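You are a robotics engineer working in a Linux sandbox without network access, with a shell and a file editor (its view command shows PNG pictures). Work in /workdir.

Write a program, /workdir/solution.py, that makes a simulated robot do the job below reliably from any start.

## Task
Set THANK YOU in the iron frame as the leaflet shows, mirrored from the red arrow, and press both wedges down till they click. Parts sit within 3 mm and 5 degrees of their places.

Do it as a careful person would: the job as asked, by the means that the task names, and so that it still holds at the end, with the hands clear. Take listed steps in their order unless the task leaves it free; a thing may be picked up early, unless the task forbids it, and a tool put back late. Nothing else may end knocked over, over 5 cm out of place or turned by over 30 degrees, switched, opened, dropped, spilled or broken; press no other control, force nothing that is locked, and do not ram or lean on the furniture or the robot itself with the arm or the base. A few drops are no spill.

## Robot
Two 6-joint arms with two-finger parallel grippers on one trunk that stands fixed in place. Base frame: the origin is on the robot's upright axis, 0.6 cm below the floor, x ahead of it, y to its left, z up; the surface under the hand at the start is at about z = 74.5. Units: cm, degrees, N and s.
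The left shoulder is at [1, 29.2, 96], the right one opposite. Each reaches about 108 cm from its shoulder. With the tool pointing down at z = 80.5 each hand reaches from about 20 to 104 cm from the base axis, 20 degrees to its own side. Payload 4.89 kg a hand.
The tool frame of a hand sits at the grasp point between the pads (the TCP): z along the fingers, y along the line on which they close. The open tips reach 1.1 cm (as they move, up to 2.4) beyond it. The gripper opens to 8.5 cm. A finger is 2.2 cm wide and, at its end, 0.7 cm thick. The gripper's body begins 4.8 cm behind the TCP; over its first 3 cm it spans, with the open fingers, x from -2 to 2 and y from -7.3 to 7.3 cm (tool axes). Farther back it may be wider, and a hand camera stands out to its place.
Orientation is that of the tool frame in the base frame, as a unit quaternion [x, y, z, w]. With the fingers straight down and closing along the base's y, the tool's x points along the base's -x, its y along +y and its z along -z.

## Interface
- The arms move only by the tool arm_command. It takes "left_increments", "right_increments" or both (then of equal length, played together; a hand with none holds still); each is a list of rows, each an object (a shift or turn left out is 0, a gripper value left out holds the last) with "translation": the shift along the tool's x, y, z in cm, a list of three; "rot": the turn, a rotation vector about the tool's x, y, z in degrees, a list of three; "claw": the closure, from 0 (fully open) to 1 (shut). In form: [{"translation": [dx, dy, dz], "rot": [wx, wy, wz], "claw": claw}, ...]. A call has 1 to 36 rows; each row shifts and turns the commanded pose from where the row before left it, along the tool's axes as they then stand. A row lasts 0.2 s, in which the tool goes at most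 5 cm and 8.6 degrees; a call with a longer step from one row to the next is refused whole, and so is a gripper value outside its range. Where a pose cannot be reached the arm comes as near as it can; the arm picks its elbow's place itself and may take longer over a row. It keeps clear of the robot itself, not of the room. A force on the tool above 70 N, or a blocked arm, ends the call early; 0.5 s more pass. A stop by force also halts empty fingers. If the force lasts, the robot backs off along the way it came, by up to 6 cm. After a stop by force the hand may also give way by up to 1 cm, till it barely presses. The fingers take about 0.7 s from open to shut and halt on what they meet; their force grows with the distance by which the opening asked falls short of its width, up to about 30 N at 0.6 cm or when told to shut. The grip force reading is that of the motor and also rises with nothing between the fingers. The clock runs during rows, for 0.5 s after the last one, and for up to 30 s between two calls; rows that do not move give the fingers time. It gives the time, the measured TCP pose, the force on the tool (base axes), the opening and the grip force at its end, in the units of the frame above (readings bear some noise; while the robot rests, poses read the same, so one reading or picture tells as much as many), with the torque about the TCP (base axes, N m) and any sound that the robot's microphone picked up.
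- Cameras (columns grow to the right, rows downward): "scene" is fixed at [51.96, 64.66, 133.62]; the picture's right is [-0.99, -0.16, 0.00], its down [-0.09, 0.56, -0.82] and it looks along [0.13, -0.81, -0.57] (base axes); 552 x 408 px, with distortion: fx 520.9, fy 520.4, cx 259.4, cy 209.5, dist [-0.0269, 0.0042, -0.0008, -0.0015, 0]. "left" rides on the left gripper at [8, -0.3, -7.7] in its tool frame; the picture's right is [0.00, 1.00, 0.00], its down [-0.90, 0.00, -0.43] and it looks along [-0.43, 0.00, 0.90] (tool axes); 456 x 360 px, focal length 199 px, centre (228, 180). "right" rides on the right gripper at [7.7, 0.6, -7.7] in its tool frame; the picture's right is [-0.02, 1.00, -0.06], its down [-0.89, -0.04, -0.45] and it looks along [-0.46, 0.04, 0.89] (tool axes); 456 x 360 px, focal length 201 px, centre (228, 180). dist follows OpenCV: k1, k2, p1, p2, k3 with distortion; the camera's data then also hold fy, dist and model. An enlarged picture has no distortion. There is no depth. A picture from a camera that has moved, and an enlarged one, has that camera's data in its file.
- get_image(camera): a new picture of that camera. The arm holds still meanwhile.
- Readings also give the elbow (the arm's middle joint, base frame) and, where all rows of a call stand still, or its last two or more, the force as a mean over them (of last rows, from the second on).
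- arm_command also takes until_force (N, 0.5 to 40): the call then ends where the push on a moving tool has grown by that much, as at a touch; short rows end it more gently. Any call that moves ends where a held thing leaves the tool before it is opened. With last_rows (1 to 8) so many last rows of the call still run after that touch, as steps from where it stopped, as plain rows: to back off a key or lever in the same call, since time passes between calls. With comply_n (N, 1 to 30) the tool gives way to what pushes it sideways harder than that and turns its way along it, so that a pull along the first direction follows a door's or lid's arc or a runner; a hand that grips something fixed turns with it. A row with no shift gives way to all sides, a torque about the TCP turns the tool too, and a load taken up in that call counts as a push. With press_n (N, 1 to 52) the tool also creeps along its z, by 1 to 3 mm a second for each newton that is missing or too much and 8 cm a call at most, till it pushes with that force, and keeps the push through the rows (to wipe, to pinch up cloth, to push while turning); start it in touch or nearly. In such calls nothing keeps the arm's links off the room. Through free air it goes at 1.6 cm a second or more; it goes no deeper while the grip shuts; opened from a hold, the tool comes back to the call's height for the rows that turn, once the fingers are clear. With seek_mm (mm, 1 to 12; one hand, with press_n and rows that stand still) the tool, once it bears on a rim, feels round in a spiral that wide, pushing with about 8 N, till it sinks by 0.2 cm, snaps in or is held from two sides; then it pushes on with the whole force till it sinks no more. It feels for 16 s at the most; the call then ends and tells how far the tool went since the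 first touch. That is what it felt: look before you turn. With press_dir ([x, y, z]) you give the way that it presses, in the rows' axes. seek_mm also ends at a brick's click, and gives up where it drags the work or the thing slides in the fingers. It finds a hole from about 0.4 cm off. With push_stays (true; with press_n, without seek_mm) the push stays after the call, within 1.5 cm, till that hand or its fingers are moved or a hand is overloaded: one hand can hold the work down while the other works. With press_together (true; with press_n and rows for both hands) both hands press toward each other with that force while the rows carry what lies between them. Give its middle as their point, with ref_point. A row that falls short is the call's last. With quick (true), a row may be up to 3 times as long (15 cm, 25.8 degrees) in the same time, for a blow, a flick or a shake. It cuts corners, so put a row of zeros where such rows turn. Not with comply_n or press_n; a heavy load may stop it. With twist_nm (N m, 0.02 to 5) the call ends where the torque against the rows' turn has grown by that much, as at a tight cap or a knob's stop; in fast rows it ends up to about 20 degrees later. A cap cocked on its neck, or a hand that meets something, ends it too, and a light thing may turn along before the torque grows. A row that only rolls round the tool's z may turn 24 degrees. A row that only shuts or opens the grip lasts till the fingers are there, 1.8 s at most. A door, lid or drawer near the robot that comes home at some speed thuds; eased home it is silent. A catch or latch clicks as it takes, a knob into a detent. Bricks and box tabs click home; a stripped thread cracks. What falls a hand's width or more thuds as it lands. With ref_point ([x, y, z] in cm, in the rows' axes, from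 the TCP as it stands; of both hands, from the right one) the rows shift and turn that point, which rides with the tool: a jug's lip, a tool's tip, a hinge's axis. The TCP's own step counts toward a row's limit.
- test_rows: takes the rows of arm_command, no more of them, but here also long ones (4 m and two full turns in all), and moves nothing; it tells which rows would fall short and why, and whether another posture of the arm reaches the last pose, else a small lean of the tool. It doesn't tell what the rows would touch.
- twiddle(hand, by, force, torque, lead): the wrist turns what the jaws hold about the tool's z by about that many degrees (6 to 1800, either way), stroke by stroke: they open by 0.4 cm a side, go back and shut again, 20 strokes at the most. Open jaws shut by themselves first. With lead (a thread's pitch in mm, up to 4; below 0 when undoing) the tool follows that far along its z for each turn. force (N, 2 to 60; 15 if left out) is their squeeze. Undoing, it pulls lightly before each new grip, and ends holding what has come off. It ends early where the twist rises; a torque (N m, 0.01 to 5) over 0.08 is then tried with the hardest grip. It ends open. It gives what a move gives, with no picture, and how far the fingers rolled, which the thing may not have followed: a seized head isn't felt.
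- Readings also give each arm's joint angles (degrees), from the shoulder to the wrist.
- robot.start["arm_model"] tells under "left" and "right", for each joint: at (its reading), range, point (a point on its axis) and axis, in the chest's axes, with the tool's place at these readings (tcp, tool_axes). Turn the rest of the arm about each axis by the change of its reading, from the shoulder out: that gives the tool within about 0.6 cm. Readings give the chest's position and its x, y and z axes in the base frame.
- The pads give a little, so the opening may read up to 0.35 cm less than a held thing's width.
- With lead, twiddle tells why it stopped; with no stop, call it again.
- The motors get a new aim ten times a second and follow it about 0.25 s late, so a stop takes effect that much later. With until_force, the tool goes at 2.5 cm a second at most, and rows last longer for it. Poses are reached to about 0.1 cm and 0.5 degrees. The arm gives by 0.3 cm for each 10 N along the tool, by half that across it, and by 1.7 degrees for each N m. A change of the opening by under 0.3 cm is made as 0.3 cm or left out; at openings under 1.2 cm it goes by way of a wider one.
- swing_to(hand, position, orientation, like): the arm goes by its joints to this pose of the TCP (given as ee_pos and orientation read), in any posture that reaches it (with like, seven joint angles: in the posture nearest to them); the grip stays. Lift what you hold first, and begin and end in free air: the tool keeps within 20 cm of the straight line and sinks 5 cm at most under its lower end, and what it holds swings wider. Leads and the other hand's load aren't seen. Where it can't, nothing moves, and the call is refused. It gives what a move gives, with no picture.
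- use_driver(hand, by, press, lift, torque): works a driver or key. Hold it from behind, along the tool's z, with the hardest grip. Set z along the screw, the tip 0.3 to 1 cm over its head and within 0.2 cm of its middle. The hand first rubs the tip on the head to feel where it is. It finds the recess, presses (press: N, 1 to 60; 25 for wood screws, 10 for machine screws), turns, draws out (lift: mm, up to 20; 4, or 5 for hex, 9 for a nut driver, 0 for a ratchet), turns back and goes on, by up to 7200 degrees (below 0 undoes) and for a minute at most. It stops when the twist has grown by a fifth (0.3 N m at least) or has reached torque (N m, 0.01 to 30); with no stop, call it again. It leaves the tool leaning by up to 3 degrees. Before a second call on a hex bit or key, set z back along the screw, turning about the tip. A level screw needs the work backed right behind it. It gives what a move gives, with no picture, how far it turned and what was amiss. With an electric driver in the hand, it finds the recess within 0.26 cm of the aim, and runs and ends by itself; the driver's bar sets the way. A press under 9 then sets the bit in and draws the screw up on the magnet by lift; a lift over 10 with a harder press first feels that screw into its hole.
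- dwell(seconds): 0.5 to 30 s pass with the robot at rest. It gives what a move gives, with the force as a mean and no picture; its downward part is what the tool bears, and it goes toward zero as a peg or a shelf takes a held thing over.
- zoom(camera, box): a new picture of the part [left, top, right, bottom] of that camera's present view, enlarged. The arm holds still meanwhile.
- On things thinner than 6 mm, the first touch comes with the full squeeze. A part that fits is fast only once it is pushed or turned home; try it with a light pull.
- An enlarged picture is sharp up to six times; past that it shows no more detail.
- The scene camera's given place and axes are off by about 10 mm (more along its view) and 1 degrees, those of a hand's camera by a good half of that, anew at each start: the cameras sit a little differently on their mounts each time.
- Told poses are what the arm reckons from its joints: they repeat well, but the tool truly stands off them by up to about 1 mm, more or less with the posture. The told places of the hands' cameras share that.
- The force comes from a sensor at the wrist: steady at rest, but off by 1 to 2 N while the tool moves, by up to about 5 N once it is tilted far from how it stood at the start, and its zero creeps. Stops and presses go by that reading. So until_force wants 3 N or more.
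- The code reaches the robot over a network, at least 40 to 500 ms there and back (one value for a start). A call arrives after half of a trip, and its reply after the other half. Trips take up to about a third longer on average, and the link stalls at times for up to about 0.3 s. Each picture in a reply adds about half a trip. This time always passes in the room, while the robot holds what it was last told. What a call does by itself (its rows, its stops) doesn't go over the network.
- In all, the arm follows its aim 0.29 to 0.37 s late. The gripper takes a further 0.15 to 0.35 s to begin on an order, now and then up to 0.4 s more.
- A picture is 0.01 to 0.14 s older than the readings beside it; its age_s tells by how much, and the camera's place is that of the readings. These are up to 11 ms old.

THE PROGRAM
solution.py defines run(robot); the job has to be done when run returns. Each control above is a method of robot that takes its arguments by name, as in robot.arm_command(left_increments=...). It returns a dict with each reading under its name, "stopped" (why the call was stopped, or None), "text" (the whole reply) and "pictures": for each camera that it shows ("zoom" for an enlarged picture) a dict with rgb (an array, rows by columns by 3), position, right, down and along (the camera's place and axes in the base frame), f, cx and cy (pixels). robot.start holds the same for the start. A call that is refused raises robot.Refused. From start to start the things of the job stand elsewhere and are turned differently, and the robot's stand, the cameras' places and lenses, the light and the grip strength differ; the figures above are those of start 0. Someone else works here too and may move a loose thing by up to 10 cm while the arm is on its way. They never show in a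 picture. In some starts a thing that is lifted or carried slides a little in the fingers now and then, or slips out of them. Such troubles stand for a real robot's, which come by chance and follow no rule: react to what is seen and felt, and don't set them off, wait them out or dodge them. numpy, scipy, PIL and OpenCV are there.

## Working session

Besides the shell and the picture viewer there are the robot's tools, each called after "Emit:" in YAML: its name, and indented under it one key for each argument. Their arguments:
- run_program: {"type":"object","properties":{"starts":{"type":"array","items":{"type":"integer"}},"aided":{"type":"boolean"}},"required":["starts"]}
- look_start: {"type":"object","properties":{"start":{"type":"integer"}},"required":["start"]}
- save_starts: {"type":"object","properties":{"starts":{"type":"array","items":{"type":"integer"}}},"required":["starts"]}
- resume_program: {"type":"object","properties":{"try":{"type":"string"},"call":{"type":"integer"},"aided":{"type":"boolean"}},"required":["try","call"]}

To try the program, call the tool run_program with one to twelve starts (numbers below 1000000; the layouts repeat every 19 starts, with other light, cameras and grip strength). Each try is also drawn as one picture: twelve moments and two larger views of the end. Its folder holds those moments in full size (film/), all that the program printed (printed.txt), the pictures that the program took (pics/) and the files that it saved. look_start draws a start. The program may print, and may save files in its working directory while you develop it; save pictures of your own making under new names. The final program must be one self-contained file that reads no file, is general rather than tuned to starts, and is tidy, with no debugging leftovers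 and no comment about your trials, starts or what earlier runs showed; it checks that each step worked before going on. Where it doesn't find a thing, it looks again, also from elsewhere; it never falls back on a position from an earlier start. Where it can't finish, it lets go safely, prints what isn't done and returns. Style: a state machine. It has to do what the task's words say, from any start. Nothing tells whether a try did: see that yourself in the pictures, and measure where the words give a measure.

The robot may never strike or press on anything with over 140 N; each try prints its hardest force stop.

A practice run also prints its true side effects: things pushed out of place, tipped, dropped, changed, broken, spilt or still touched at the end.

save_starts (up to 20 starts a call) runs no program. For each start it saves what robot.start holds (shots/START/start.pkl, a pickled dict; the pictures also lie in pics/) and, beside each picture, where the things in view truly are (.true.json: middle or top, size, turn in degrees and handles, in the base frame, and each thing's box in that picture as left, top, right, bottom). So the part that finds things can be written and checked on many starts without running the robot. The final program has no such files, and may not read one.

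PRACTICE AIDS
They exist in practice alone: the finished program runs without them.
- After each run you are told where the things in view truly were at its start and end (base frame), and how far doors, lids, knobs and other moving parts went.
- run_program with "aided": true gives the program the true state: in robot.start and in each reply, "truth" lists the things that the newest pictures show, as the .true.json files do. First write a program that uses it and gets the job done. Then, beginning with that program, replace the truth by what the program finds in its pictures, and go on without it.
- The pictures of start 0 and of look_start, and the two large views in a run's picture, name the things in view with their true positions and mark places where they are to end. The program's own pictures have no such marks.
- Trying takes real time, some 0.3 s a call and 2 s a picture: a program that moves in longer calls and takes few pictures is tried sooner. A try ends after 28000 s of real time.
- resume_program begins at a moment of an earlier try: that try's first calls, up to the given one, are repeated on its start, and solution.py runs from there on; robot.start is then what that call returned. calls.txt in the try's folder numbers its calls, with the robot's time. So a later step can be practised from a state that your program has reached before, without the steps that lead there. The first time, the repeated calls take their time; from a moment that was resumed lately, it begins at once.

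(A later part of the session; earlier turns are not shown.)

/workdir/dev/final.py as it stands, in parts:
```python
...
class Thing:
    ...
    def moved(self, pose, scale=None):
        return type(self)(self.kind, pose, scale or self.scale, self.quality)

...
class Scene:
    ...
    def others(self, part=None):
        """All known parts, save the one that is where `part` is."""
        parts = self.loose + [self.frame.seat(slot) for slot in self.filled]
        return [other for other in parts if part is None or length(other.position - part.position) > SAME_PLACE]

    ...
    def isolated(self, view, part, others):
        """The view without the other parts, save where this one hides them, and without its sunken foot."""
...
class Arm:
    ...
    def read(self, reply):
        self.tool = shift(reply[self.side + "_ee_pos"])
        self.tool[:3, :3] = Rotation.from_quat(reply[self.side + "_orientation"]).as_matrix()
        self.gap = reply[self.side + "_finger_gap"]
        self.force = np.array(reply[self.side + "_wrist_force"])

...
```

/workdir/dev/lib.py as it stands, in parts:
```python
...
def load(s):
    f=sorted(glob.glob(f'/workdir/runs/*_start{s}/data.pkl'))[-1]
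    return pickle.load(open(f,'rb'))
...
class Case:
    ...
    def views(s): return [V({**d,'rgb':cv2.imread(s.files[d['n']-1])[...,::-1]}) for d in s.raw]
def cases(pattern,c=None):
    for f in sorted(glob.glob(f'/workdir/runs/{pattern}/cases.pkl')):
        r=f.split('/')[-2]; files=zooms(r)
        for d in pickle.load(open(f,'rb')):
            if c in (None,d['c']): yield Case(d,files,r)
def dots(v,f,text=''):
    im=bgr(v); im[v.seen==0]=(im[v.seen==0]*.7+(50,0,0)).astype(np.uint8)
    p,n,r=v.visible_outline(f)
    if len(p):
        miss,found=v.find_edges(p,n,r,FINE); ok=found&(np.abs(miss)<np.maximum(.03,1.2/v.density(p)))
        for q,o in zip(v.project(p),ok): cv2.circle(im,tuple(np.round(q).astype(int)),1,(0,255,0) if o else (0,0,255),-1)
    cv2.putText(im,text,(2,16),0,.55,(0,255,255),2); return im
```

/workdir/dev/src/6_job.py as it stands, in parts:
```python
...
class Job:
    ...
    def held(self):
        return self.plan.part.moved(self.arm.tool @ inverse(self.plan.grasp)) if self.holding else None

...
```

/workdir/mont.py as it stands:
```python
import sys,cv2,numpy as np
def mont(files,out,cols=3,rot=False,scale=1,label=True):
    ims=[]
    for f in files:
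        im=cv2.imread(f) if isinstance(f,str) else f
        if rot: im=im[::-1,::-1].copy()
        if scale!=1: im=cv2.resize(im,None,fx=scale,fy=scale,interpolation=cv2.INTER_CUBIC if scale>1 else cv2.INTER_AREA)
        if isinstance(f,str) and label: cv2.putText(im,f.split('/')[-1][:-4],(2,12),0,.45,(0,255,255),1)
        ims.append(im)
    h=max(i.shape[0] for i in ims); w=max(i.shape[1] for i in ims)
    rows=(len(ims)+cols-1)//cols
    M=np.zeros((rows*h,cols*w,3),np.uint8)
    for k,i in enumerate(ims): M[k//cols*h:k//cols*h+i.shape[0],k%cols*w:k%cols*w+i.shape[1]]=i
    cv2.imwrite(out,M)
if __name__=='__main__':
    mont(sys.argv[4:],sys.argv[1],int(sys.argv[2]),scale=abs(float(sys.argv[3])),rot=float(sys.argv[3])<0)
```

```bash
cd /workdir && cat > tmp/gr2.py <<'EOF'
import pickle,numpy as np
np.set_printoptions(suppress=True,linewidth=200,precision=2)
D=pickle.load(open('tmp/g1.pkl','rb'))+pickle.load(open('tmp/g2.pkl','rb'))
print(len(D), sum(len(d['res'])>1 for d in D))
import collections
for k in sorted(set(d['kind'] for d in D)):
    m=np.array([d['res'][0][:2] for d in D if d['kind']==k]); print(k,len(m),np.percentile(m[:,0],[50,90,99]),np.percentile(m[:,1],[1,10,50]))
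for d in D:
    r=d['res']
    if len(r)>1:
        # current choice
        n=next((i for i,x in enumerate(r) if x[0]<.12 and x[1]>.75),len(r)-1)
        c=min(range(n+1),key=lambda i:r[i][0]); b=min(range(len(r)),key=lambda i:r[i][0])
        print(d['run'],d['n'],d['kind'],d['by'],'| first %.3f q%.2f'%r[0][:2],r[0][2],'| cur',c,'%.3f q%.2f'%r[c][:2],r[c][2],'%.1f'%r[c][3][1],'| best',b,'%.3f q%.2f'%r[b][:2],'%.1f'%r[b][3][1])
EOF
python3 tmp/gr2.py
```

```text
734 149
A 58 [0.03 0.05 0.09] [0.63 0.81 0.91]
H 63 [0.04 0.09 0.17] [0.51 0.73 0.83]
K 66 [0.04 0.07 0.13] [0.53 0.65 0.82]
N 55 [0.03 0.04 0.05] [0.85 0.88 0.93]
O 61 [0.04 0.06 0.73] [0.2  0.72 0.91]
T 60 [0.04 0.06 0.12] [0.61 0.74 0.87]
U 74 [0.05 0.1  0.79] [0.1  0.65 0.83]
Y 63 [0.03 0.05 0.42] [0.38 0.81 0.91]
sprig 58 [0.05 0.06 0.58] [0.19 0.82 0.89]
wedge 176 [0.05 0.16 0.87] [0.   0.43 0.77]
021_start29 66 O set_down | first 0.272 q0.37 [-0.32  0.03 -0.35] | cur 3 0.081 q0.75 [-1.33  0.08  0.31] -12.1 | best 9 0.081 q0.73 -12.1
021_start29 75 O bring | first 0.852 q0.27 [-0.09  0.   -0.53] | cur 4 0.680 q0.30 [-1.05  0.06  0.9 ] 10.4 | best 4 0.680 q0.30 10.4
021_start29 80 U bring | first 0.748 q0.25 [-0.35  0.   -0.14] | cur 4 0.671 q0.25 [-0.63 -0.    0.53] 10.4 | best 4 0.671 q0.25 10.4
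021_start29 85 sprig bring | first 0.555 q0.19 [-0.64 -0.01  0.14] | cur 14 0.483 q0.25 [-0.27 -0.02  0.68] 29.5 | best 14 0.483 q0.25 29.5
021_start29 92 wedge bring | first 0.874 q0.00 [0. 0. 0.] | cur 10 0.821 q0.00 [-0.6  0.   0.6] -20.0 | best 10 0.821 q0.00 -20.0
021_start29 108 wedge bring | first 0.692 q0.46 [ 0.05 -0.    0.06] | cur 9 0.685 q0.23 [-0.89 -0.   -0.22] -19.4 | best 9 0.685 q0.23 -19.4
022_start36 4 wedge set_down | first 0.596 q0.15 [-0.09  0.01 -0.14] | cur 3 0.558 q0.20 [-0.24  0.   -0.08] -7.2 | best 3 0.558 q0.20 -7.2
022_start36 8 wedge bring | first 0.532 q0.27 [-0.01  0.    0.01] | cur 10 0.414 q0.39 [-0.69 -0.    0.47] -20.2 | best 10 0.414 q0.39 -20.2
022_start36 14 wedge set_down | first 0.833 q0.00 [-0.21  0.01  0.05] | cur 16 0.766 q0.00 [-1.04  0.02  0.61] 18.9 | best 16 0.766 q0.00 18.9
023_start36 4 wedge set_down | first 0.615 q0.00 [-0.13  0.   -0.08] | cur 3 0.563 q0.26 [-0.24 -0.01 -0.05] -7.6 | best 3 0.563 q0.26 -7.6
023_start36 8 wedge bring | first 0.518 q0.26 [-0.04 -0.02  0.  ] | cur 9 0.427 q0.35 [-0.42  0.    0.13] -23.4 | best 9 0.427 q0.35 -23.4
023_start36 14 wedge set_down | first 0.857 q0.00 [-0.64  0.   -0.27] | cur 6 0.774 q0.00 [ 0.9  -0.    0.86] 2.2 | best 6 0.774 q0.00 2.2
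023_start36 16 wedge set_down | first 0.529 q0.00 [-0.14 -0.   -0.11] | cur 4 0.335 q0.64 [-0.94 -0.02  0.48] -1.1 | best 4 0.335 q0.64 -1.1
023_start36 18 wedge bring | first 0.874 q0.00 [0.14 0.   0.12] | cur 3 0.719 q0.34 [-1.13 -0.   -0.43] 2.9 | best 3 0.719 q0.34 2.9
024_start21 126 U bring | first 0.066 q0.72 [0.02 0.02 0.01] | cur 2 0.056 q0.71 [-0.    0.01  0.05] 0.5 | best 2 0.056 q0.71 0.5
024_start21 153 wedge set_down | first 0.031 q0.73 [ 0.09  0.06 -0.15] | cur 1 0.016 q0.78 [ 0.03  0.07 -0.06] -1.3 | best 1 0.016 q0.78 -1.3
024_start22 55 T bring | first 0.055 q0.74 [-0.06 -0.    0.07] | cur 0 0.055 q0.74 [-0.06 -0.    0.07] -0.0 | best 0 0.055 q0.74 -0.0
024_start22 176 wedge set_down | first 0.037 q0.71 [ 0.13  0.   -0.09] | cur 0 0.037 q0.71 [ 0.13  0.   -0.09] -0.0 | best 0 0.037 q0.71 -0.0
024_start23 52 T bring | first 0.091 q0.74 [-0.05 -0.   -0.02] | cur 1 0.045 q0.75 [-0.04 -0.02 -0.05] -0.5 | best 1 0.045 q0.75 -0.5
024_start31 140 U set_down | first 0.292 q0.44 [ 0.38  0.01 -0.19] | cur 4 0.263 q0.61 [0.28 0.02 0.  ] 0.3 | best 4 0.263 q0.61 0.3
025_start24 106 K bring | first 0.120 q0.57 [ 0.   -0.02  0.28] | cur 1 0.037 q0.90 [ 0.   -0.01  0.24] -2.9 | best 14 0.035 q0.89 -2.9
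025_start24 133 U set_down | first 0.066 q0.66 [-0.03 -0.05  0.49] | cur 1 0.032 q0.88 [ 0.12 -0.08  0.23] 2.5 | best 11 0.024 q0.85 2.5
025_start24 156 wedge bring | first 0.093 q0.47 [ 0.15  0.04 -0.09] | cur 3 0.030 q0.89 [-0.    0.    0.12] 3.2 | best 3 0.030 q0.89 3.2
025_start24 164 wedge set_down | first 0.084 q0.58 [-0.01 -0.03 -0.  ] | cur 0 0.084 q0.58 [-0.01 -0.03 -0.  ] 0.0 | best 14 0.032 q0.74 0.4
025_start24 177 wedge bring | first 0.063 q0.67 [ 0.05 -0.03  0.17] | cur 3 0.017 q0.94 [-0.05 -0.06  0.3 ] 1.6 | best 3 0.017 q0.94 1.6
025_start25 92 K set_down | first 0.066 q0.68 [ 0.03 -0.04 -0.04] | cur 1 0.051 q0.72 [-0.   -0.04 -0.06] -2.3 | best 1 0.051 q0.72 -2.3
025_start25 96 K bring | first 0.058 q0.65 [-0.   -0.06  0.06] | cur 3 0.057 q0.71 [-0.02 -0.04  0.09] 1.2 | best 16 0.055 q0.76 1.2
025_start25 122 U bring | first 0.064 q0.71 [-0.01 -0.04  0.02] | cur 3 0.055 q0.76 [-0.02 -0.04  0.03] 0.3 | best 17 0.050 q0.70 0.2
025_start27 59 H bring | first 0.060 q0.74 [-0.08  0.12  0.07] | cur 3 0.055 q0.73 [-0.09  0.12  0.08] 0.2 | best 13 0.051 q0.72 0.2
025_start27 123 sprig set_down | first 0.116 q0.57 [0.01 0.02 0.01] | cur 14 0.062 q0.71 [0.17 0.01 0.4 ] 15.6 | best 14 0.062 q0.71 15.6
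025_start27 156 wedge set_down | first 0.114 q0.64 [-0.33  0.03  0.39] | cur 2 0.113 q0.66 [-0.35  0.03  0.41] -0.2 | best 2 0.113 q0.66 -0.2
025_start27 158 wedge set_down | first 0.182 q0.00 [0. 0. 0.] | cur 5 0.169 q0.00 [ 0.19  0.03 -0.17] 4.2 | best 5 0.169 q0.00 4.2
025_start31 68 H set_down | first 0.098 q0.58 [ 0.13 -0.04  0.44] | cur 1 0.044 q0.83 [ 0.21 -0.04  0.38] 3.0 | best 2 0.040 q0.88 3.0
025_start31 126 wedge bring | first 0.077 q0.49 [ 0.21 -0.02 -0.05] | cur 1 0.044 q0.69 [0.   0.02 0.21] 4.8 | best 1 0.044 q0.69 4.8
025_start31 132 wedge set_down | first 0.068 q0.60 [-0.05  0.02  0.04] | cur 1 0.025 q0.87 [-0.03  0.    0.01] 2.6 | best 5 0.010 q0.84 2.6
025_start31 134 wedge set_down | first 0.056 q0.61 [ 0.04  0.02 -0.02] | cur 1 0.030 q0.94 [0.01 0.02 0.02] -1.6 | best 3 0.024 q0.86 -1.6
025_start31 145 wedge bring | first 0.079 q0.60 [ 0.26 -0.01 -0.1 ] | cur 1 0.041 q0.90 [ 0.02 -0.    0.19] 5.9 | best 6 0.020 q0.91 5.9
026_start20 12 Y bring | first 0.790 q0.15 [-0.87  0.01  0.08] | cur 2 0.710 q0.28 [ 0.1  -0.    0.89] 10.5 | best 2 0.710 q0.28 10.5
026_start20 17 O bring | first 0.642 q0.10 [-0.46  0.   -0.12] | cur 4 0.489 q0.25 [-1.04  0.05  0.74] 3.2 | best 4 0.489 q0.25 3.2
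026_start20 22 U bring | first 0.755 q0.24 [-0.26 -0.01 -0.14] | cur 4 0.611 q0.29 [-0.7   0.01  0.68] 10.0 | best 4 0.611 q0.29 10.0
026_start20 27 sprig bring | first 0.537 q0.29 [-0.13 -0.02 -0.36] | cur 16 0.480 q0.30 [-1.01  0.01  0.44] 25.1 | best 16 0.480 q0.30 25.1
026_start20 34 wedge bring | first 0.746 q0.25 [ 0.01 -0.01  0.04] | cur 9 0.636 q0.23 [-1.01 -0.   -0.26] -20.7 | best 9 0.636 q0.23 -20.7
026_start20 40 wedge bring | first 0.864 q0.00 [0. 0. 0.] | cur 10 0.766 q0.28 [-0.56 -0.    0.69] -20.4 | best 10 0.766 q0.28 -20.4
028_start23 2 U set_down | first 0.627 q0.00 [-0.19  0.01 -0.15] | cur 9 0.400 q0.30 [-1.27 -0.02 -0.2 ] -22.7 | best 9 0.400 q0.30 -22.7
028_start23 4 U set_down | first 0.565 q0.30 [-0.35  0.02  0.59] | cur 16 0.324 q0.45 [-0.69 -0.03  1.88] 21.0 | best 16 0.324 q0.45 21.0
028_start23 6 U bring | first 0.890 q0.33 [-0.21  0.01 -0.27] | cur 3 0.794 q0.37 [-0.33 -0.01  0.55] 19.8 | best 3 0.794 q0.37 19.8
028_start23 17 U bring | first 0.626 q0.13 [-0.25 -0.01  0.02] | cur 15 0.442 q0.40 [-0.89  0.   -0.2 ] 17.9 | best 15 0.442 q0.40 17.9
028_start23 22 sprig bring | first 0.623 q0.19 [ 0.14  0.02 -0.56] | cur 16 0.578 q0.19 [-0.65  0.03  0.62] 32.1 | best 16 0.578 q0.19 32.1
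028_start23 29 wedge bring | first 0.510 q0.36 [-0.61  0.03  0.62] | cur 15 0.476 q0.47 [-0.67  0.    0.4 ] 35.3 | best 15 0.476 q0.47 35.3
028_start23 35 wedge set_down | first 0.765 q0.22 [ 0.08 -0.    0.12] | cur 16 0.685 q0.22 [-0.58  0.    0.65] 21.6 | best 16 0.685 q0.22 21.6
028_start23 37 wedge set_down | first 0.828 q0.31 [0.07 0.   0.05] | cur 4 0.803 q0.28 [-0.41 -0.01  0.58] -1.0 | best 4 0.803 q0.28 -1.0
028_start23 39 wedge bring | first 0.704 q0.00 [0. 0. 0.] | cur 9 0.623 q0.33 [-0.82  0.   -0.18] -20.1 | best 9 0.623 q0.33 -20.1
029_start19 91 Y set_down | first 0.189 q0.52 [ 0.    0.05 -0.08] | cur 18 0.097 q0.61 [0.36 0.03 0.64] 27.8 | best 18 0.097 q0.61 27.8
029_start19 133 U set_down | first 0.075 q0.64 [-0.   -0.01  0.08] | cur 13 0.046 q0.83 [ 0.08 -0.02  0.11] 5.8 | best 13 0.046 q0.83 5.8
029_start32 97 K bring | first 0.062 q0.70 [-0.05 -0.09  0.03] | cur 1 0.061 q0.77 [-0.08 -0.07  0.07] 1.4 | best 17 0.056 q0.71 1.3
029_start32 107 O bring | first 0.057 q0.72 [-0.06 -0.03  0.07] | cur 1 0.054 q0.76 [-0.06 -0.03  0.06] 0.1 | best 5 0.050 q0.82 0.2
029_start32 136 wedge bring | first 0.057 q0.66 [ 0.03 -0.05 -0.02] | cur 1 0.020 q0.84 [-0.07 -0.07  0.08] 2.8 | best 1 0.020 q0.84 2.8
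029_start34 101 K bring | first 0.051 q0.74 [-0.01 -0.03 -0.03] | cur 1 0.046 q0.77 [-0.02 -0.03 -0.03] 0.1 | best 16 0.044 q0.78 1.3
029_start34 154 wedge set_down | first 0.086 q0.54 [-0.03 -0.    0.08] | cur 4 0.071 q0.52 [-0.01  0.01  0.05] 0.6 | best 4 0.071 q0.52 0.6
029_start34 207 wedge set_down | first 0.082 q0.41 [ 0.32 -0.03 -0.34] | cur 3 0.044 q0.79 [ 0.02 -0.05  0.08] 11.2 | best 5 0.034 q0.94 10.9
029_start34 209 wedge bring | first 0.070 q0.66 [0.27 0.02 0.04] | cur 1 0.031 q0.84 [ 0.09 -0.02  0.24] 4.4 | best 5 0.022 q0.90 2.4
029_start35 52 T set_down | first 0.056 q0.73 [-0.06  0.    0.02] | cur 2 0.040 q0.75 [-0.11  0.01  0.17] 2.8 | best 2 0.040 q0.75 2.8
029_start35 87 K bring | first 0.064 q0.71 [-0.05 -0.05  0.05] | cur 3 0.045 q0.77 [-0.07 -0.04  0.08] 0.6 | best 3 0.045 q0.77 0.6
029_start37 68 H bring | first 0.115 q0.67 [ 0.15 -0.02 -0.03] | cur 5 0.060 q0.66 [ 0.   -0.04  0.24] 2.0 | best 5 0.060 q0.66 2.0
029_start37 95 K bring | first 0.057 q0.70 [-0.06  0.04 -0.01] | cur 3 0.057 q0.71 [-0.07  0.04 -0.  ] 0.0 | best 16 0.037 q0.82 1.4
029_start37 121 U bring | first 0.061 q0.70 [-0.01 -0.    0.08] | cur 4 0.048 q0.76 [-0.04 -0.01  0.12] 0.3 | best 18 0.048 q0.74 0.3
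029_start37 139 wedge bring | first 0.096 q0.49 [ 0.26  0.   -0.04] | cur 1 0.054 q0.74 [0.14 0.02 0.1 ] 3.0 | best 1 0.054 q0.74 3.0
029_start38 170 U set_down | first 0.111 q0.72 [ 0.02 -0.01 -0.03] | cur 4 0.110 q0.69 [ 0.01 -0.   -0.01] 0.5 | best 18 0.073 q0.73 29.5
029_start38 206 wedge set_down | first 0.059 q0.65 [-0.06  0.01  0.06] | cur 1 0.009 q0.83 [-0.02  0.02 -0.  ] 3.1 | best 3 0.007 q0.87 3.1
029_start38 210 wedge bring | first 0.061 q0.65 [-0.07  0.02  0.07] | cur 1 0.035 q0.91 [-0.06 -0.    0.07] 2.7 | best 5 0.024 q0.93 2.7
040_start28 57 H bring | first 0.058 q0.73 [-0.01  0.04  0.02] | cur 1 0.044 q0.86 [-0.03  0.04  0.04] 0.4 | best 3 0.043 q0.83 0.4
040_start28 99 wedge bring | first 0.055 q0.66 [ 0.1  0.  -0.1] | cur 1 0.025 q0.84 [-0.03  0.03  0.06] 2.9 | best 1 0.025 q0.84 2.9
040_start37 103 U bring | first 0.063 q0.73 [-0.06  0.03  0.04] | cur 13 0.053 q0.72 [-0.1   0.02  0.11] 0.6 | best 18 0.052 q0.71 0.6
040_start40 106 wedge set_down | first 0.079 q0.56 [ 0.01 -0.01 -0.12] | cur 5 0.034 q0.57 [ 0.09 -0.01 -0.23] 1.6 | best 5 0.034 q0.57 1.6
040_start42 72 K bring | first 0.142 q0.51 [0.08 0.06 0.16] | cur 1 0.047 q0.82 [0.05 0.07 0.23] 3.1 | best 4 0.043 q0.86 3.2
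040_start42 121 wedge set_down | first 0.089 q0.48 [-0.1   0.07  0.15] | cur 15 0.067 q0.53 [-0.03  0.08  0.51] 17.8 | best 15 0.067 q0.53 17.8
040_start42 138 wedge set_down | first 0.075 q0.57 [-0.03 -0.   -0.01] | cur 16 0.048 q0.90 [-0.11 -0.    0.08] -2.5 | best 16 0.048 q0.90 -2.5
040_start42 142 wedge bring | first 0.066 q0.70 [ 0.14  0.02 -0.11] | cur 3 0.028 q0.79 [0.01 0.01 0.06] 3.0 | best 3 0.028 q0.79 3.0
040_start42 148 wedge set_down | first 0.059 q0.64 [-0.02  0.02  0.  ] | cur 5 0.019 q0.95 [ 0.02  0.02 -0.05] 3.0 | best 15 0.012 q0.93 6.2
040_start42 152 wedge bring | first 0.078 q0.59 [ 0.1   0.02 -0.16] | cur 3 0.040 q0.80 [ 0.03  0.01 -0.07] 1.4 | best 3 0.040 q0.80 1.4
040_start50 118 wedge set_down | first 0.061 q0.67 [-0.02 -0.06  0.05] | cur 5 0.037 q0.84 [ 0.04 -0.06 -0.03] 3.4 | best 16 0.034 q0.52 2.4
040_start50 120 wedge set_down | first 0.126 q0.63 [ 0.04  0.04 -0.01] | cur 2 0.088 q0.94 [-0.07  0.06  0.13] -2.9 | best 2 0.088 q0.94 -2.9
040_start61 79 K bring | first 0.049 q0.71 [-0.01  0.    0.01] | cur 1 0.046 q0.78 [-0.04  0.01  0.09] 1.6 | best 5 0.045 q0.75 1.6
040_start61 124 wedge set_down | first 0.068 q0.53 [-0.02  0.04  0.03] | cur 14 0.031 q0.82 [ 0.02  0.04 -0.03] 5.1 | best 15 0.026 q0.81 5.2
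040_start62 57 H bring | first 0.183 q0.46 [ 0.22  0.02 -0.03] | cur 1 0.033 q0.92 [-0.05  0.04  0.4 ] 3.6 | best 4 0.027 q0.95 3.7
040_start69 115 wedge set_down | first 0.066 q0.58 [-0.02  0.02  0.04] | cur 5 0.015 q0.88 [ 0.02  0.01 -0.02] 2.8 | best 5 0.015 q0.88 2.8
040_start69 117 wedge set_down | first 0.159 q0.56 [-0.04  0.01 -0.09] | cur 2 0.116 q0.84 [-0.16  0.02  0.09] -4.4 | best 2 0.116 q0.84 -4.4
040_start69 119 wedge bring | first 0.062 q0.54 [ 0.21 -0.02  0.07] | cur 1 0.022 q0.85 [0.03 0.01 0.26] 5.1 | best 6 0.021 q0.84 5.1
041_start25 79 K bring | first 0.072 q0.64 [-0.02 -0.06  0.01] | cur 1 0.060 q0.70 [-0.04 -0.04  0.05] 1.3 | best 1 0.060 q0.70 1.3
041_start25 94 U bring | first 0.064 q0.71 [-0.01 -0.1   0.01] | cur 1 0.056 q0.79 [-0.03 -0.1   0.03] 0.3 | best 16 0.053 q0.67 0.5
041_start25 112 wedge bring | first 0.064 q0.65 [ 0.14 -0.01  0.01] | cur 1 0.020 q0.91 [ 0.   -0.04  0.15] 3.6 | best 4 0.013 q0.91 4.7
041_start34 116 wedge bring | first 0.064 q0.65 [ 0.19  0.01 -0.21] | cur 1 0.023 q0.82 [ 0.04 -0.05  0.03] 4.8 | best 3 0.022 q0.84 4.9
041_start61 57 H bring | first 0.055 q0.75 [-0.01 -0.03  0.05] | cur 1 0.051 q0.79 [-0.03 -0.03  0.08] 0.4 | best 3 0.044 q0.79 0.4
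041_start61 79 K bring | first 0.070 q0.55 [-0.09 -0.09  0.04] | cur 2 0.056 q0.75 [-0.11 -0.09  0.1 ] 2.2 | best 8 0.042 q0.62 1.7
041_start61 114 wedge set_down | first 0.098 q0.45 [-0.04  0.    0.02] | cur 5 0.055 q0.70 [ 0.03  0.   -0.08] 5.5 | best 5 0.055 q0.70 5.5
041_start62 131 wedge set_down | first 0.101 q0.38 [ 0.02 -0.   -0.02] | cur 3 0.082 q0.48 [-0.12  0.03  0.14] -0.5 | best 3 0.082 q0.48 -0.5
041_start69 121 wedge set_down | first 0.063 q0.57 [-0.04 -0.01  0.03] | cur 1 0.021 q0.93 [ 0.01 -0.01 -0.02] 2.7 | best 5 0.018 q0.92 5.9
041_start69 132 wedge set_down | first 0.123 q0.52 [-0.06 -0.02  0.17] | cur 17 0.112 q0.60 [ 0.42 -0.04 -0.5 ] 5.1 | best 17 0.112 q0.60 5.1
041_start69 144 wedge set_down | first 0.078 q0.54 [-0.11  0.03  0.09] | cur 1 0.065 q0.73 [-0.19  0.02  0.19] -0.7 | best 1 0.065 q0.73 -0.7
041_start70 74 K bring | first 0.049 q0.75 [-0.04 -0.01  0.06] | cur 2 0.049 q0.78 [-0.02 -0.02  0.03] -0.5 | best 14 0.042 q0.73 0.9
041_start70 84 O bring | first 0.062 q0.71 [-0.04  0.05  0.15] | cur 1 0.046 q0.82 [-0.03  0.05  0.16] 0.9 | best 7 0.044 q0.85 0.8
041_start74 108 wedge bring | first 0.055 q0.66 [-0.01  0.03  0.04] | cur 1 0.028 q0.83 [0.02 0.02 0.02] 2.9 | best 1 0.028 q0.83 2.9
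041_start75 57 H bring | first 0.053 q0.72 [-0.07 -0.04  0.08] | cur 1 0.038 q0.86 [-0.09 -0.04  0.13] 1.0 | best 14 0.032 q0.86 1.0
041_start75 99 wedge bring | first 0.075 q0.63 [ 0.14 -0.   -0.04] | cur 4 0.071 q0.56 [-0.24 -0.07  0.36] 11.7 | best 4 0.071 q0.56 11.7
041_start75 101 wedge set_down | first 0.079 q0.57 [ 0.   -0.   -0.01] | cur 7 0.049 q0.67 [ 0.34 -0.02 -0.36] -10.9 | best 7 0.049 q0.67 -10.9
033_start40 59 H bring | first 0.162 q0.56 [ 0.18 -0.08 -0.1 ] | cur 1 0.026 q0.93 [-0.06 -0.1   0.27] 3.1 | best 1 0.026 q0.93 3.1
033_start48 115 wedge bring | first 0.054 q0.66 [ 0.01 -0.    0.04] | cur 1 0.036 q0.93 [0.02 0.01 0.03] 2.7 | best 1 0.036 q0.93 2.7
033_start50 52 T bring | first 0.045 q0.70 [-0.01 -0.11  0.07] | cur 1 0.040 q0.76 [-0.01 -0.11  0.08] 0.1 | best 4 0.037 q0.76 0.1
033_start50 57 H bring | first 0.065 q0.75 [-0.02 -0.04  0.03] | cur 1 0.043 q0.82 [-0.03 -0.04  0.05] 0.4 | best 5 0.041 q0.79 0.3
033_start50 105 wedge set_down | first 0.058 q0.62 [-0.02  0.01  0.02] | cur 1 0.025 q0.87 [ 0.03 -0.01 -0.05] 3.4 | best 5 0.019 q0.82 3.4
033_start50 107 wedge set_down | first 0.085 q0.56 [-0.04 -0.02  0.1 ] | cur 1 0.028 q0.93 [-0.12 -0.03  0.18] -1.9 | best 1 0.028 q0.93 -1.9
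033_start51 84 O bring | first 0.058 q0.72 [-0.03  0.04  0.07] | cur 2 0.053 q0.76 [-0.02  0.04  0.07] 0.3 | best 9 0.049 q0.76 0.3
033_start51 91 O set_down | first 0.059 q0.71 [ 0.02  0.   -0.01] | cur 3 0.057 q0.76 [ 0.01  0.   -0.01] -0.1 | best 13 0.054 q0.73 -0.1
033_start51 98 U bring | first 0.066 q0.70 [0.06 0.04 0.01] | cur 2 0.054 q0.75 [0.03 0.03 0.04] 0.4 | best 14 0.046 q0.78 1.0
033_start54 52 T set_down | first 0.126 q0.62 [ 0.02 -0.14  0.11] | cur 1 0.034 q0.90 [-0.08 -0.14  0.28] 6.4 | best 1 0.034 q0.90 6.4
033_start54 59 H bring | first 0.135 q0.54 [0.02 0.08 0.17] | cur 1 0.028 q0.88 [-0.03  0.07  0.26] 3.1 | best 5 0.027 q0.88 3.1
033_start54 83 K bring | first 0.065 q0.72 [ 0.02 -0.01  0.07] | cur 1 0.059 q0.75 [-0.02 -0.    0.14] 0.7 | best 14 0.051 q0.75 1.2
033_start54 110 wedge bring | first 0.064 q0.66 [0.   0.02 0.01] | cur 8 0.050 q0.76 [ 0.09  0.01 -0.08] 1.1 | best 8 0.050 q0.76 1.1
034_start40 166 wedge bring | first 0.062 q0.74 [-0.07 -0.   -0.  ] | cur 5 0.017 q0.92 [-0.08 -0.02  0.02] 2.8 | best 5 0.017 q0.92 2.8
034_start42 140 wedge set_down | first 0.055 q0.67 [-0.02  0.02 -0.01] | cur 1 0.021 q0.79 [-0.01  0.02 -0.02] 2.9 | best 5 0.013 q0.85 3.0
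034_start42 142 wedge set_down | first 0.083 q0.56 [ 0.02  0.   -0.05] | cur 2 0.041 q0.90 [-0.04  0.03  0.02] -2.2 | best 2 0.041 q0.90 -2.2
034_start42 144 wedge set_down | first 0.056 q0.70 [ 0.17  0.01 -0.19] | cur 3 0.042 q0.68 [ 0.07  0.   -0.08] 2.5 | best 3 0.042 q0.68 2.5
034_start42 150 wedge bring | first 0.069 q0.55 [ 0.15  0.   -0.2 ] | cur 10 0.031 q0.86 [ 0.09  0.01 -0.12] 1.2 | best 10 0.031 q0.86 1.2
034_start43 72 K set_down | first 0.099 q0.66 [-0.04  0.04  0.45] | cur 1 0.043 q0.93 [0.01 0.06 0.38] -1.9 | best 14 0.040 q0.92 -1.9
034_start43 78 K bring | first 0.067 q0.73 [ 0.04 -0.01  0.21] | cur 14 0.051 q0.75 [-0.02 -0.    0.3 ] 1.8 | best 14 0.051 q0.75 1.8
034_start43 134 wedge bring | first 0.062 q0.62 [-0.04 -0.01  0.08] | cur 1 0.031 q0.92 [-0.04 -0.    0.09] 2.8 | best 1 0.031 q0.92 2.8
034_start43 140 wedge set_down | first 0.052 q0.71 [ 0.02 -0.03 -0.01] | cur 4 0.032 q0.81 [ 0.01 -0.03  0.01] -1.2 | best 4 0.032 q0.81 -1.2
034_start43 142 wedge set_down | first 0.160 q0.57 [-0.21 -0.02  0.34] | cur 17 0.115 q0.44 [0.29 0.01 0.08] 20.7 | best 17 0.115 q0.44 20.7
034_start43 151 wedge set_down | first 0.063 q0.66 [ 0.08 -0.02 -0.03] | cur 2 0.034 q0.87 [ 0.03 -0.03  0.02] 1.3 | best 3 0.030 q0.88 1.3
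034_start46 74 K set_down | first 0.095 q0.54 [ 0.03 -0.09  0.15] | cur 1 0.035 q0.89 [-0.02 -0.11  0.22] 2.4 | best 11 0.032 q0.91 2.3
034_start46 120 wedge set_down | first 0.059 q0.70 [ 0.13 -0.   -0.11] | cur 1 0.031 q0.92 [ 0.01 -0.02  0.03] 2.2 | best 1 0.031 q0.92 2.2
034_start46 128 wedge bring | first 0.060 q0.68 [ 0.19  0.   -0.02] | cur 1 0.047 q0.76 [ 0.06 -0.03  0.11] 4.0 | best 6 0.047 q0.71 4.0
034_start50 127 wedge set_down | first 0.069 q0.62 [ 0.17 -0.02  0.06] | cur 1 0.065 q0.78 [0.07 0.   0.16] 2.9 | best 4 0.036 q0.86 4.2
034_start50 135 wedge bring | first 0.067 q0.65 [0.16 0.01 0.03] | cur 1 0.032 q0.88 [-0.   -0.01  0.19] 4.5 | best 1 0.032 q0.88 4.5
034_start50 141 wedge set_down | first 0.074 q0.53 [-0.05  0.02  0.08] | cur 5 0.028 q0.83 [0.01 0.03 0.  ] 3.0 | best 15 0.023 q0.86 3.1
034_start50 143 wedge set_down | first 0.145 q0.46 [-0.25 -0.03  0.41] | cur 4 0.145 q0.45 [-0.35 -0.01  0.59] 1.8 | best 4 0.145 q0.45 1.8
034_start50 161 wedge bring | first 0.046 q0.74 [ 0.08 -0.02 -0.05] | cur 1 0.030 q0.83 [-0.04 -0.05  0.09] 2.7 | best 5 0.027 q0.83 2.7
034_start54 52 T set_down | first 0.114 q0.60 [ 0.04 -0.    0.13] | cur 1 0.038 q0.85 [-0.09  0.01  0.31] 5.2 | best 1 0.038 q0.85 5.2
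036_start59 114 wedge set_down | first 0.058 q0.60 [-0.07 -0.03  0.05] | cur 1 0.041 q0.75 [-0.04 -0.03 -0.  ] 0.7 | best 1 0.041 q0.75 0.7
036_start62 72 K bring | first 0.087 q0.63 [ 0.02 -0.02  0.25] | cur 1 0.042 q0.92 [ 0.02 -0.02  0.25] -2.1 | best 14 0.037 q0.94 -2.1
037_start50 62 A bring | first 0.139 q0.47 [0.02 0.03 0.36] | cur 1 0.044 q0.76 [-0.02  0.03  0.44] 3.3 | best 1 0.044 q0.76 3.3
037_start50 106 wedge set_down | first 0.106 q0.46 [-0.05  0.    0.05] | cur 5 0.083 q0.61 [ 0.07 -0.   -0.1 ] 5.7 | best 5 0.083 q0.61 5.7
037_start61 84 Y set_down | first 0.060 q0.71 [-0.09 -0.02  0.12] | cur 1 0.045 q0.83 [-0.06 -0.02  0.08] 1.6 | best 4 0.032 q0.77 1.0
037_start61 114 wedge set_down | first 0.058 q0.56 [-0.03  0.08  0.03] | cur 3 0.016 q0.68 [-0.    0.07 -0.01] 2.7 | best 3 0.016 q0.68 2.7
037_start61 116 wedge set_down | first 0.041 q0.72 [-0.06  0.02 -0.01] | cur 3 0.037 q0.79 [-0.08  0.02  0.01] -0.8 | best 3 0.037 q0.79 -0.8
037_start62 99 wedge bring | first 0.063 q0.65 [ 0.21 -0.   -0.04] | cur 1 0.019 q0.94 [ 0.05 -0.02  0.12] 4.8 | best 6 0.018 q0.94 4.8
039_start69 52 T bring | first 0.054 q0.68 [-0.06  0.1   0.05] | cur 7 0.041 q0.69 [-0.05  0.1   0.04] -0.4 | best 7 0.041 q0.69 -0.4
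039_start69 106 wedge set_down | first 0.060 q0.66 [-0.05  0.01  0.06] | cur 5 0.017 q0.93 [ 0.01 -0.   -0.01] 3.1 | best 5 0.017 q0.93 3.1
039_start69 108 wedge set_down | first 0.126 q0.77 [-0.02 -0.01 -0.  ] | cur 1 0.120 q0.85 [-0.01 -0.01 -0.01] 0.4 | best 4 0.107 q0.90 -0.9
```

```bash
cd /workdir && cat dev/src/1_geometry.py
```

```text
"""Sets THANK YOU in the iron type frame and locks both rows with the brass wedges.

Models of the frame and of the parts are fitted to enlarged pictures of the hand cameras, a
planner picks grasps (and regrasps on the board where needed), and the state machine in `Job`
moves one part after the other, checking each step. Units: cm, degrees, N.
"""
import contextlib
import itertools
from collections import Counter, namedtuple
from functools import cached_property, lru_cache

import cv2
import numpy as np
from scipy import ndimage
from scipy.optimize import least_squares, minimize
from scipy.spatial.transform import Rotation

# ------------------------------------------------------------------------------------------------
# Geometry. A pose is a 4 x 4 matrix.

UP = np.array([0.0, 0.0, 1.0])
CORNERS = np.array(list(itertools.product((-1.0, 1.0), repeat=3)))
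SQUARE = np.array([[1.0, 1.0], [-1.0, 1.0], [-1.0, -1.0], [1.0, -1.0]])
inverse = np.linalg.inv


def length(vectors):
    return np.linalg.norm(vectors, axis=-1)


def unit(vectors):
    return vectors / np.maximum(length(vectors), 1e-9)[..., None]


def wrapped(angle):
    return (angle + 180.0) % 360.0 - 180.0


def bearing(vector):
    return np.degrees(np.arctan2(vector[1], vector[0]))


def shift(vector):
    pose = np.eye(4)
    pose[:3, 3] = vector
    return pose


def turn(x=0.0, y=0.0, z=0.0):
    """The turn by the rotation vector (x, y, z)."""
    pose = np.eye(4)
    pose[:3, :3] = cv2.Rodrigues(np.radians([x, y, z]))[0]
    return pose


def turn_vector(pose):
    return Rotation.from_matrix(pose[:3, :3]).as_rotvec(degrees=True)


def placed(pose, position):
    """The orientation of `pose` at another position."""
    return shift(position - pose[:3, 3]) @ pose


def carry(pose, points):
    return np.asarray(points, float) @ pose[:3, :3].T + pose[:3, 3]


def tilt(pose):
    return np.degrees(np.arccos(np.clip(pose[2, 2], -1.0, 1.0)))


def at_height(points, z):
    return np.column_stack([points, np.full(len(points), z)])


class Box(namedtuple("Box", "pose half")):
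    def corners(self):
        return carry(self.pose, CORNERS * self.half)

    def bottom(self):
        return self.pose[2, 3] - np.abs(self.pose[2, :3]) @ self.half

    def top(self):
        return self.pose[2, 3] + np.abs(self.pose[2, :3]) @ self.half

    def grown(self, margin):
        return Box(self.pose, self.half + margin)

    def distance(self, points):
        """Signed distance from the box's surface, negative inside."""
        beyond = np.moveaxis(np.abs((points - self.pose[:3, 3]) @ self.pose[:3, :3]) - self.half, -1, 0).copy()
        return np.sqrt((np.maximum(beyond, 0.0) ** 2).sum(axis=0)) + np.minimum(beyond.max(axis=0), 0.0)

    def plan_distance(self, points):
        """The same as seen from above: the box counts as endless along its most upright axis."""
        endless = np.where(np.arange(3) == np.abs(self.pose[2, :3]).argmax(), 1e3, self.half)
        return Box(self.pose, endless).distance(points)


# ------------------------------------------------------------------------------------------------
# The kit at scale 1; its true scale is measured. In the axes of the frame and of each part,
# x points to the arrow's end of a row and y to the head of the letters.

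FRAME_HALF = np.array([9.75, 6.1])
FRAME_HEIGHT = 1.55
CHANNEL_HALF = np.array([8.155, 1.75])
CHANNEL_DEPTH = 1.0
ROW_Y = (2.75, -2.75)
ARROW = (9.0, 2.75, 0.0)
ROWS = (("T", "H", "A", "N", "K"), ("Y", "O", "U", "sprig"))
SPARES = ("E", "L")
WEDGE = "wedge"
SYMMETRIC = ("H", "N", "O", WEDGE)  # the same after half a turn
WIDTHS = {"T": 2.3, "H": 2.9, "A": 3.1, "N": 3.3, "K": 2.7, "Y": 2.5, "O": 3.5, "U": 2.8,
          "sprig": 5.53, "E": 2.45, "L": 2.1, WEDGE: 1.8}
PLAY = 0.03
BEVEL = 0.02
INK_Z = 1.33


def mirrored(half, flip=(-1, 1)):
    return half + [(x * flip[0], y * flip[1]) for x, y in reversed(half)]


def half_turned(half):
    return half + [(-x, -y) for x, y in half]


LEAF = [(-87, 11), (-116, 27), (-137, 62), (-151, 135), (-89, 116), (-54, 94), (-37, 62), (-30, 11)]
STALK = [(-258, 0), (-209, 30), (-173, 42), (-135, 33), (-100, 11)]
STALK += [(x + 120 * pair, y) for pair in range(3) for x, y in LEAF] + [(257, 11)]
GLYPHS = {  # outlines of the mirrored faces, in tenths of a millimetre
    "T": [mirrored([(97, 150), (97, 92), (29, 92), (29, -150)])],
    "H": [mirrored([(69, 29), (69, 150), (127, 150), (127, -150), (69, -150), (69, -29)])],
    "A": [mirrored([(30, 150), (137, -150), (75, -150), (56, -96)]), [(0, 64), (35, -38), (-35, -38)]],
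    "N": [half_turned([(147, 150), (80, 150), (-89, -66), (-89, 150), (-147, 150)])],
    "K": [[(117, 150), (59, 150), (59, 36), (-45, 150), (-121, 150), (-13, 29), (-121, -150),
           (-55, -150), (28, -15), (59, -49), (59, -150), (117, -150)]],
    "Y": [mirrored([(0, 54), (50, 150), (107, 150), (107, 135), (29, -17), (29, -150)])],
    "O": [half_turned(mirrored([(157, 54), (150, 91), (128, 123), (98, 143), (62, 150)])),
          half_turned(mirrored([(99, 54), (89, 81), (65, 92)]))],
    "U": [mirrored([(30, -91), (53, -79), (64, -55), (64, 150), (122, 150), (122, -54), (114, -91),
                    (93, -123), (62, -143), (26, -150)])],
    "sprig": [mirrored(STALK, (1, -1))],
    "E": [mirrored([(-84, 29), (47, 29), (47, 92), (-105, 92), (-105, 150), (105, 150)], (1, -1))],
    "L": [[(87, 150), (29, 150), (29, -92), (-87, -92), (-87, -150), (87, -150)]],
    WEDGE: [],
}
WEDGE_PROFILE = [(-0.52, -1.0), (0.52, -1.0), (0.89, -0.25), (0.89, 1.09), (-0.89, 1.09), (-0.89, -0.25)]

YELLOW, GREEN, LIGHT, WARMTH = range(4)  # the layers of a picture
PLAIN = 4                                # an edge with any change of colour, not a rise in one layer
WOOD, INK = 1, 2

Edges = namedtuple("Edges", "points tangents faces")
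Shape = namedtuple("Shape", "body glyph edges half")


def sample_edges(segments, spacing, margin):
    """Points along (start, end, normals of the two adjoining faces) segments."""
    points, tangents, faces = [], [], []
    for start, end, normals in segments:
        span = length(end - start) - 2 * margin
        count = int(span / spacing + 0.7)
        direction = unit(end - start)
        for index in range(count):
            points.append(start + direction * (margin + span * (index + 0.5) / count))
            tangents.append(direction)
            faces.append(normals)
    return Edges(np.array(points), np.array(tangents), np.array(faces, float))


def sides(ring):
    return zip(ring, np.roll(ring, -1, axis=0))


@lru_cache(maxsize=None)
def part_shape(kind):
    """A part is a prism along y with its foot at z = -1, and a raised glyph on top."""
    if kind == WEDGE:
        profile, half = np.array(WEDGE_PROFILE), np.array([WIDTHS[kind] / 2, 1.68, 1.05])
    else:
        half = np.array([WIDTHS[kind] / 2, 1.7, 1.165])
        profile = SQUARE * (half[0] - BEVEL, 1.0 - BEVEL)
    ring = np.insert(profile, 1, 0.0, axis=1)
    end = np.array([0.0, half[1] - BEVEL, 0.0])
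    normals = [unit(np.cross(end, b - a)) for a, b in sides(ring)]
    segments = []
    for index, (a, b) in enumerate(sides(ring)):
        segments += [(a + side, b + side, (normals[index], unit(side))) for side in (end, -end)]
        segments.append((a - end, a + end, (normals[index], normals[index - 1])))
    glyph = [at_height(np.array(outline) / 100.0, INK_Z) for outline in GLYPHS[kind]]
    segments += [(a, b, (UP, -UP)) for outline in glyph for a, b in sides(outline)]
    return Shape(np.vstack([ring + end, ring - end]), glyph, sample_edges(segments, 0.13, 0.1), half)


@lru_cache(maxsize=None)
def frame_edges():
    """The upper edges of the frame's walls, and the lower ones in the channels; the first face is the wall."""
    rings = [(at_height(SQUARE * FRAME_HALF, 0.0), 1)]
    rings += [(at_height(SQUARE * CHANNEL_HALF + (0, y), z), -1) for y in ROW_Y for z in (0.0, -CHANNEL_DEPTH)]
    return sample_edges([(a, b, (outward * unit(np.cross(b - a, UP)), UP))
                         for ring, outward in rings for a, b in sides(ring)], 0.2, 0.5)


class Thing:
    """A model at a pose, with a scale and the share of its edges that its last fit found."""

    def __init__(self, kind, pose, scale, quality=0.0):
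        self.kind, self.pose, self.scale, self.quality = kind, pose, scale, quality

    @property
    def position(self):
        return self.pose[:3, 3]

    def moved(self, pose, scale=None):
        return type(self)(self.kind, pose, scale or self.scale, self.quality)

    def world(self, points):
        return carry(self.pose, np.asarray(points) * self.scale)

    def seen_edges(self, edges, view):
        """Edge points, their pixels, their normals there, and how squarely their faces are seen."""
        rotation = self.pose[:3, :3]
        points = self.world(edges.points)
        pixels = view.project(points)
        along = unit(view.project(points + 0.01 * edges.tangents @ rotation.T) - pixels)
        facing = np.einsum("nfi,ni->nf", edges.faces, unit(view.position - points) @ rotation)
        return points, pixels, along[:, ::-1] * (-1, 1), facing


def fill(image, polygons, value):
    cv2.fillPoly(image, [np.round(polygon * 16).astype(np.int32) for polygon in polygons], value, shift=4)


def hull(pixels):
    return cv2.convexHull(pixels.astype(np.float32))[:, 0]


class Part(Thing):
    """A letter block, the sprig block or a wedge."""

    @property
    def shape(self):
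        return part_shape(self.kind)

    def box(self):
        half = self.shape.half
        return Box(self.pose @ shift(UP * (half[2] - 1.0) * self.scale), half * self.scale)

    def twins(self):
        """The poses in which the part looks the same."""
        return [self.pose @ turn(z=z) for z in ((0, 180) if self.kind in SYMMETRIC else (0,))]

    def slope(self):
        """The turn by which the part is off lying level on one of its faces."""
        axis = self.pose[:3, np.abs(self.pose[2, :3]).argmax()]
        sine = np.cross(UP, axis * np.sign(axis[2]))
        return unit(sine) * np.degrees(np.arcsin(length(sine)))

    def levelled(self):
        return self.moved(placed(turn(*-self.slope()) @ self.pose, self.position))

    def angle_to(self, pose):
        return min(length(turn_vector(inverse(twin) @ pose)) for twin in self.twins())

    def paint(self, view, relief=True):
        """A picture of WOOD and INK labels as the view would show the part."""
        labels = np.zeros(view.seen.shape, np.uint8)
        fill(labels, [hull(view.project(self.world(self.shape.body)))], WOOD)
        faces = [view.project(self.world(outline)) for outline in self.shape.glyph]
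        if relief:
            for outline, face in zip(self.shape.glyph, faces):
                foot = view.project(self.world(at_height(outline[:, :2], 1.0)))
                for wall in np.stack([face, np.roll(face, 1, 0), np.roll(foot, 1, 0), foot], axis=1):
                    fill(labels, [wall], WOOD)
        if faces and (view.position - self.world(UP * INK_Z)) @ self.pose[:3, 2] > 0:
            fill(labels, faces, INK)
        return labels

    def outline(self, view):
        """Visible edge points, their normals in the picture and what rises along these."""
        points, pixels, normals, facing = self.seen_edges(self.shape.edges, view)
        labels = self.paint(view)
        step = normals * max(2.0, 0.06 * view.density(self.position))
        ahead, behind = (view.pick(labels, pixels + side) == WOOD for side in (step, -step))
        faces = self.shape.edges.faces
        crease = ahead & behind & (facing.min(axis=1) > 0.15) & ((faces[:, 0] * faces[:, 1]).sum(axis=1) < 0.7)
        keep = ((ahead != behind) & (facing.max(axis=1) > 0)) | crease
        normals = np.where(ahead[:, None], normals, -normals)
        return points[keep], normals[keep], np.where(crease, PLAIN, YELLOW)[keep]


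class Frame(Thing):
    """The iron frame; its origin is the middle of its top face."""

    def box(self):
        return Box(self.pose @ shift(-UP * FRAME_HEIGHT / 2 * self.scale),
                   np.append(FRAME_HALF, FRAME_HEIGHT / 2) * self.scale)

    def paint(self, view):
        """A picture that is 1 on the frame's iron and 2 on the floors of its channels."""
        labels, floors, mouths = np.zeros((3,) + view.seen.shape, np.uint8)
        fill(labels, [hull(view.project(self.box().corners()))], 1)
        for image, z in ((floors, -CHANNEL_DEPTH), (mouths, 0.0)):
            fill(image, [view.project(self.world(at_height(SQUARE * CHANNEL_HALF + (0, y), z)))
                         for y in ROW_Y], 1)
        return labels + floors * mouths

    def outline(self, view):
        edges = frame_edges()
        points, pixels, normals, facing = self.seen_edges(edges, view)
        wall = facing[:, 0]
        top = edges.points[:, 2] == 0
        outer = (np.abs(edges.points[:, :2]) > FRAME_HALF - 0.01).any(axis=1)
        crease = top & (wall > 0.25)
        keep = crease | np.where(top, wall < -0.02, wall > 0.02)
        outward = view.project(self.world(edges.points + 0.01 * edges.faces[:, 0])) - pixels
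        normals = np.where((((normals * outward).sum(axis=1) > 0) != crease)[:, None], normals, -normals)
        return points[keep], normals[keep], np.where(outer & ~crease, GREEN, LIGHT)[keep]

    def seat(self, slot):
        """The part as it is to sit in the frame."""
        return Part(slot.kind, self.pose @ shift(np.array([slot.x, slot.y, 0.0]) * self.scale), self.scale)


Slot = namedtuple("Slot", "kind x y")


def leaflet_slots():
    """The places in the leaflet's order: each row from the arrow's end, then the wedges."""
    blocks, wedges = [], []
    for kinds, y in zip(ROWS, ROW_Y):
        edge = CHANNEL_HALF[0]
        for kind in kinds + (WEDGE,):
            (wedges if kind == WEDGE else blocks).append(Slot(kind, edge - PLAY - WIDTHS[kind] / 2, y))
            edge -= PLAY + WIDTHS[kind]
    return blocks + wedges


SLOTS = leaflet_slots()
```

```bash
cd /workdir && cat > tmp/gr3.py <<'EOF'
exec(open('/workdir/dev/lib.py').read())
D=pickle.load(open('tmp/g1.pkl','rb'))+pickle.load(open('tmp/g2.pkl','rb'))
want=[('041_start75',99),('041_start75',101),('040_start42',121),('034_start43',142),('041_start74',108),('037_start62',99)]
ims=[]
for run,n in want:
    d=next(d for d in D if d['run']==run and d['n']==n); c=next(c for c in cases(run,'grasp') if c.n==n)
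    r=d['res']; k=next((i for i,x in enumerate(r) if x[0]<.12 and x[1]>.75),len(r)-1); cur=min(range(k+1),key=lambda i:r[i][0])
    print(run,n)
    for i,x in enumerate(r): print('  ',i,'%.3f q%.2f'%x[:2],x[2],x[3])
    for i in (0,cur):
        f=c.held.moved(r[i][4]); ims.append(cv2.resize(dots(c.S.isolated(c.views[0],f,c.S.others()),f,f'{run} {n} #{i} {r[i][3][1]:.0f}'),(440,400)))
cv2.imwrite('tmp/a.png',np.vstack([np.hstack(ims[i:i+4]) for i in range(0,12,4)]))
EOF
python3 tmp/gr3.py | head -44
```

```text
041_start75 99
   0 0.075 q0.63 [ 0.14 -0.   -0.04] [-0.    0.03  0.05]
   1 0.085 q0.55 [ 0.29 -0.04 -0.21] [-0.   -2.92 -0.02]
   2 0.080 q0.51 [-0.2  -0.07  0.34] [ 0.    8.5  -0.03]
   3 0.074 q0.49 [-0.21 -0.07  0.34] [ 0.    8.91 -0.01]
   4 0.071 q0.56 [-0.24 -0.07  0.36] [ 0.   11.66 -0.02]
   5 0.104 q0.47 [ 0.37 -0.02 -0.31] [-0.   -4.36 -0.01]
   6 0.571 q0.00 [0.6 0.  0.6] [-0.  0. -0.]
   7 0.089 q0.61 [ 0.52  0.02 -0.51] [ 0.   -8.66  0.02]
   8 0.078 q0.61 [ 0.51  0.01 -0.47] [ 0.   -6.8   0.02]
   9 0.081 q0.63 [ 0.51  0.02 -0.47] [-0.   -6.71 -0.01]
   10 0.083 q0.62 [ 0.5   0.01 -0.46] [ 0.   -6.64  0.03]
   11 0.089 q0.63 [ 0.53  0.02 -0.51] [ 0.   -8.94  0.01]
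   12 0.087 q0.61 [ 0.52  0.02 -0.5 ] [ 0.   -8.09  0.01]
   13 0.074 q0.59 [-0.28 -0.05  0.35] [ 0.   20.27 -0.02]
   14 0.073 q0.58 [-0.28 -0.06  0.38] [-0.   18.04  0.01]
   15 0.076 q0.58 [-0.29 -0.05  0.36] [ 0.   20.75 -0.02]
   16 0.080 q0.55 [-0.29 -0.05  0.4 ] [ 0.   15.7  -0.01]
   17 0.091 q0.56 [-0.08  0.    0.02] [-0.   30.82  0.01]
   18 0.601 q0.00 [0.6 0.  0.6] [-0. 20. -0.]
041_start75 101
   0 0.079 q0.57 [ 0.   -0.   -0.01] [-0.   -0.    0.03]
   1 0.077 q0.61 [ 0.02 -0.01 -0.02] [ 0.   -0.98  0.03]
   2 0.078 q0.60 [-0.02  0.    0.01] [-0.    1.27  0.05]
   3 0.078 q0.63 [-0.03  0.    0.02] [-0.    1.81  0.05]
   4 0.076 q0.59 [-0.04  0.01  0.03] [-0.    2.67  0.05]
   5 0.055 q0.73 [ 0.21 -0.05 -0.22] [ 0.   -7.84  0.03]
   6 0.582 q0.00 [0.6 0.  0.6] [ 0.  0. -0.]
   7 0.049 q0.67 [ 0.34 -0.02 -0.36] [ -0.   -10.85   0.  ]
   8 0.070 q0.61 [ 0.09 -0.02 -0.09] [ 0.   -4.28  0.03]
   9 0.075 q0.61 [ 0.08 -0.02 -0.08] [ 0.   -3.87  0.05]
   10 0.072 q0.62 [ 0.07 -0.02 -0.06] [ 0.   -3.62  0.04]
   11 0.079 q0.60 [ 0.4  -0.01 -0.43] [ -0.   -12.3   -0.02]
   12 0.569 q0.00 [0.6 0.  0.6] [ -0. -20.  -0.]
   13 0.079 q0.60 [ 0.02 -0.01 -0.13] [-0.01 14.16  0.06]
   14 0.082 q0.62 [-0.02  0.   -0.07] [-0.   12.31  0.04]
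   15 0.074 q0.61 [ 0.   -0.   -0.09] [-0.   13.06  0.02]
   16 0.077 q0.61 [-0.03  0.   -0.05] [-0.   11.7   0.06]
   17 0.067 q0.65 [ 0.12 -0.04 -0.29] [-0.01 18.36  0.05]
   18 0.619 q0.00 [0.6 0.  0.6] [ 0. 20. -0.]
040_start42 121
   0 0.089 q0.48 [-0.1   0.07  0.15] [0.   0.   0.19]
   1 0.086 q0.35 [-0.01  0.04  0.03] [0.   3.8  0.12]
   2 0.094 q0.35 [-0.17  0.08  0.28] [0.   1.08 0.13]
```

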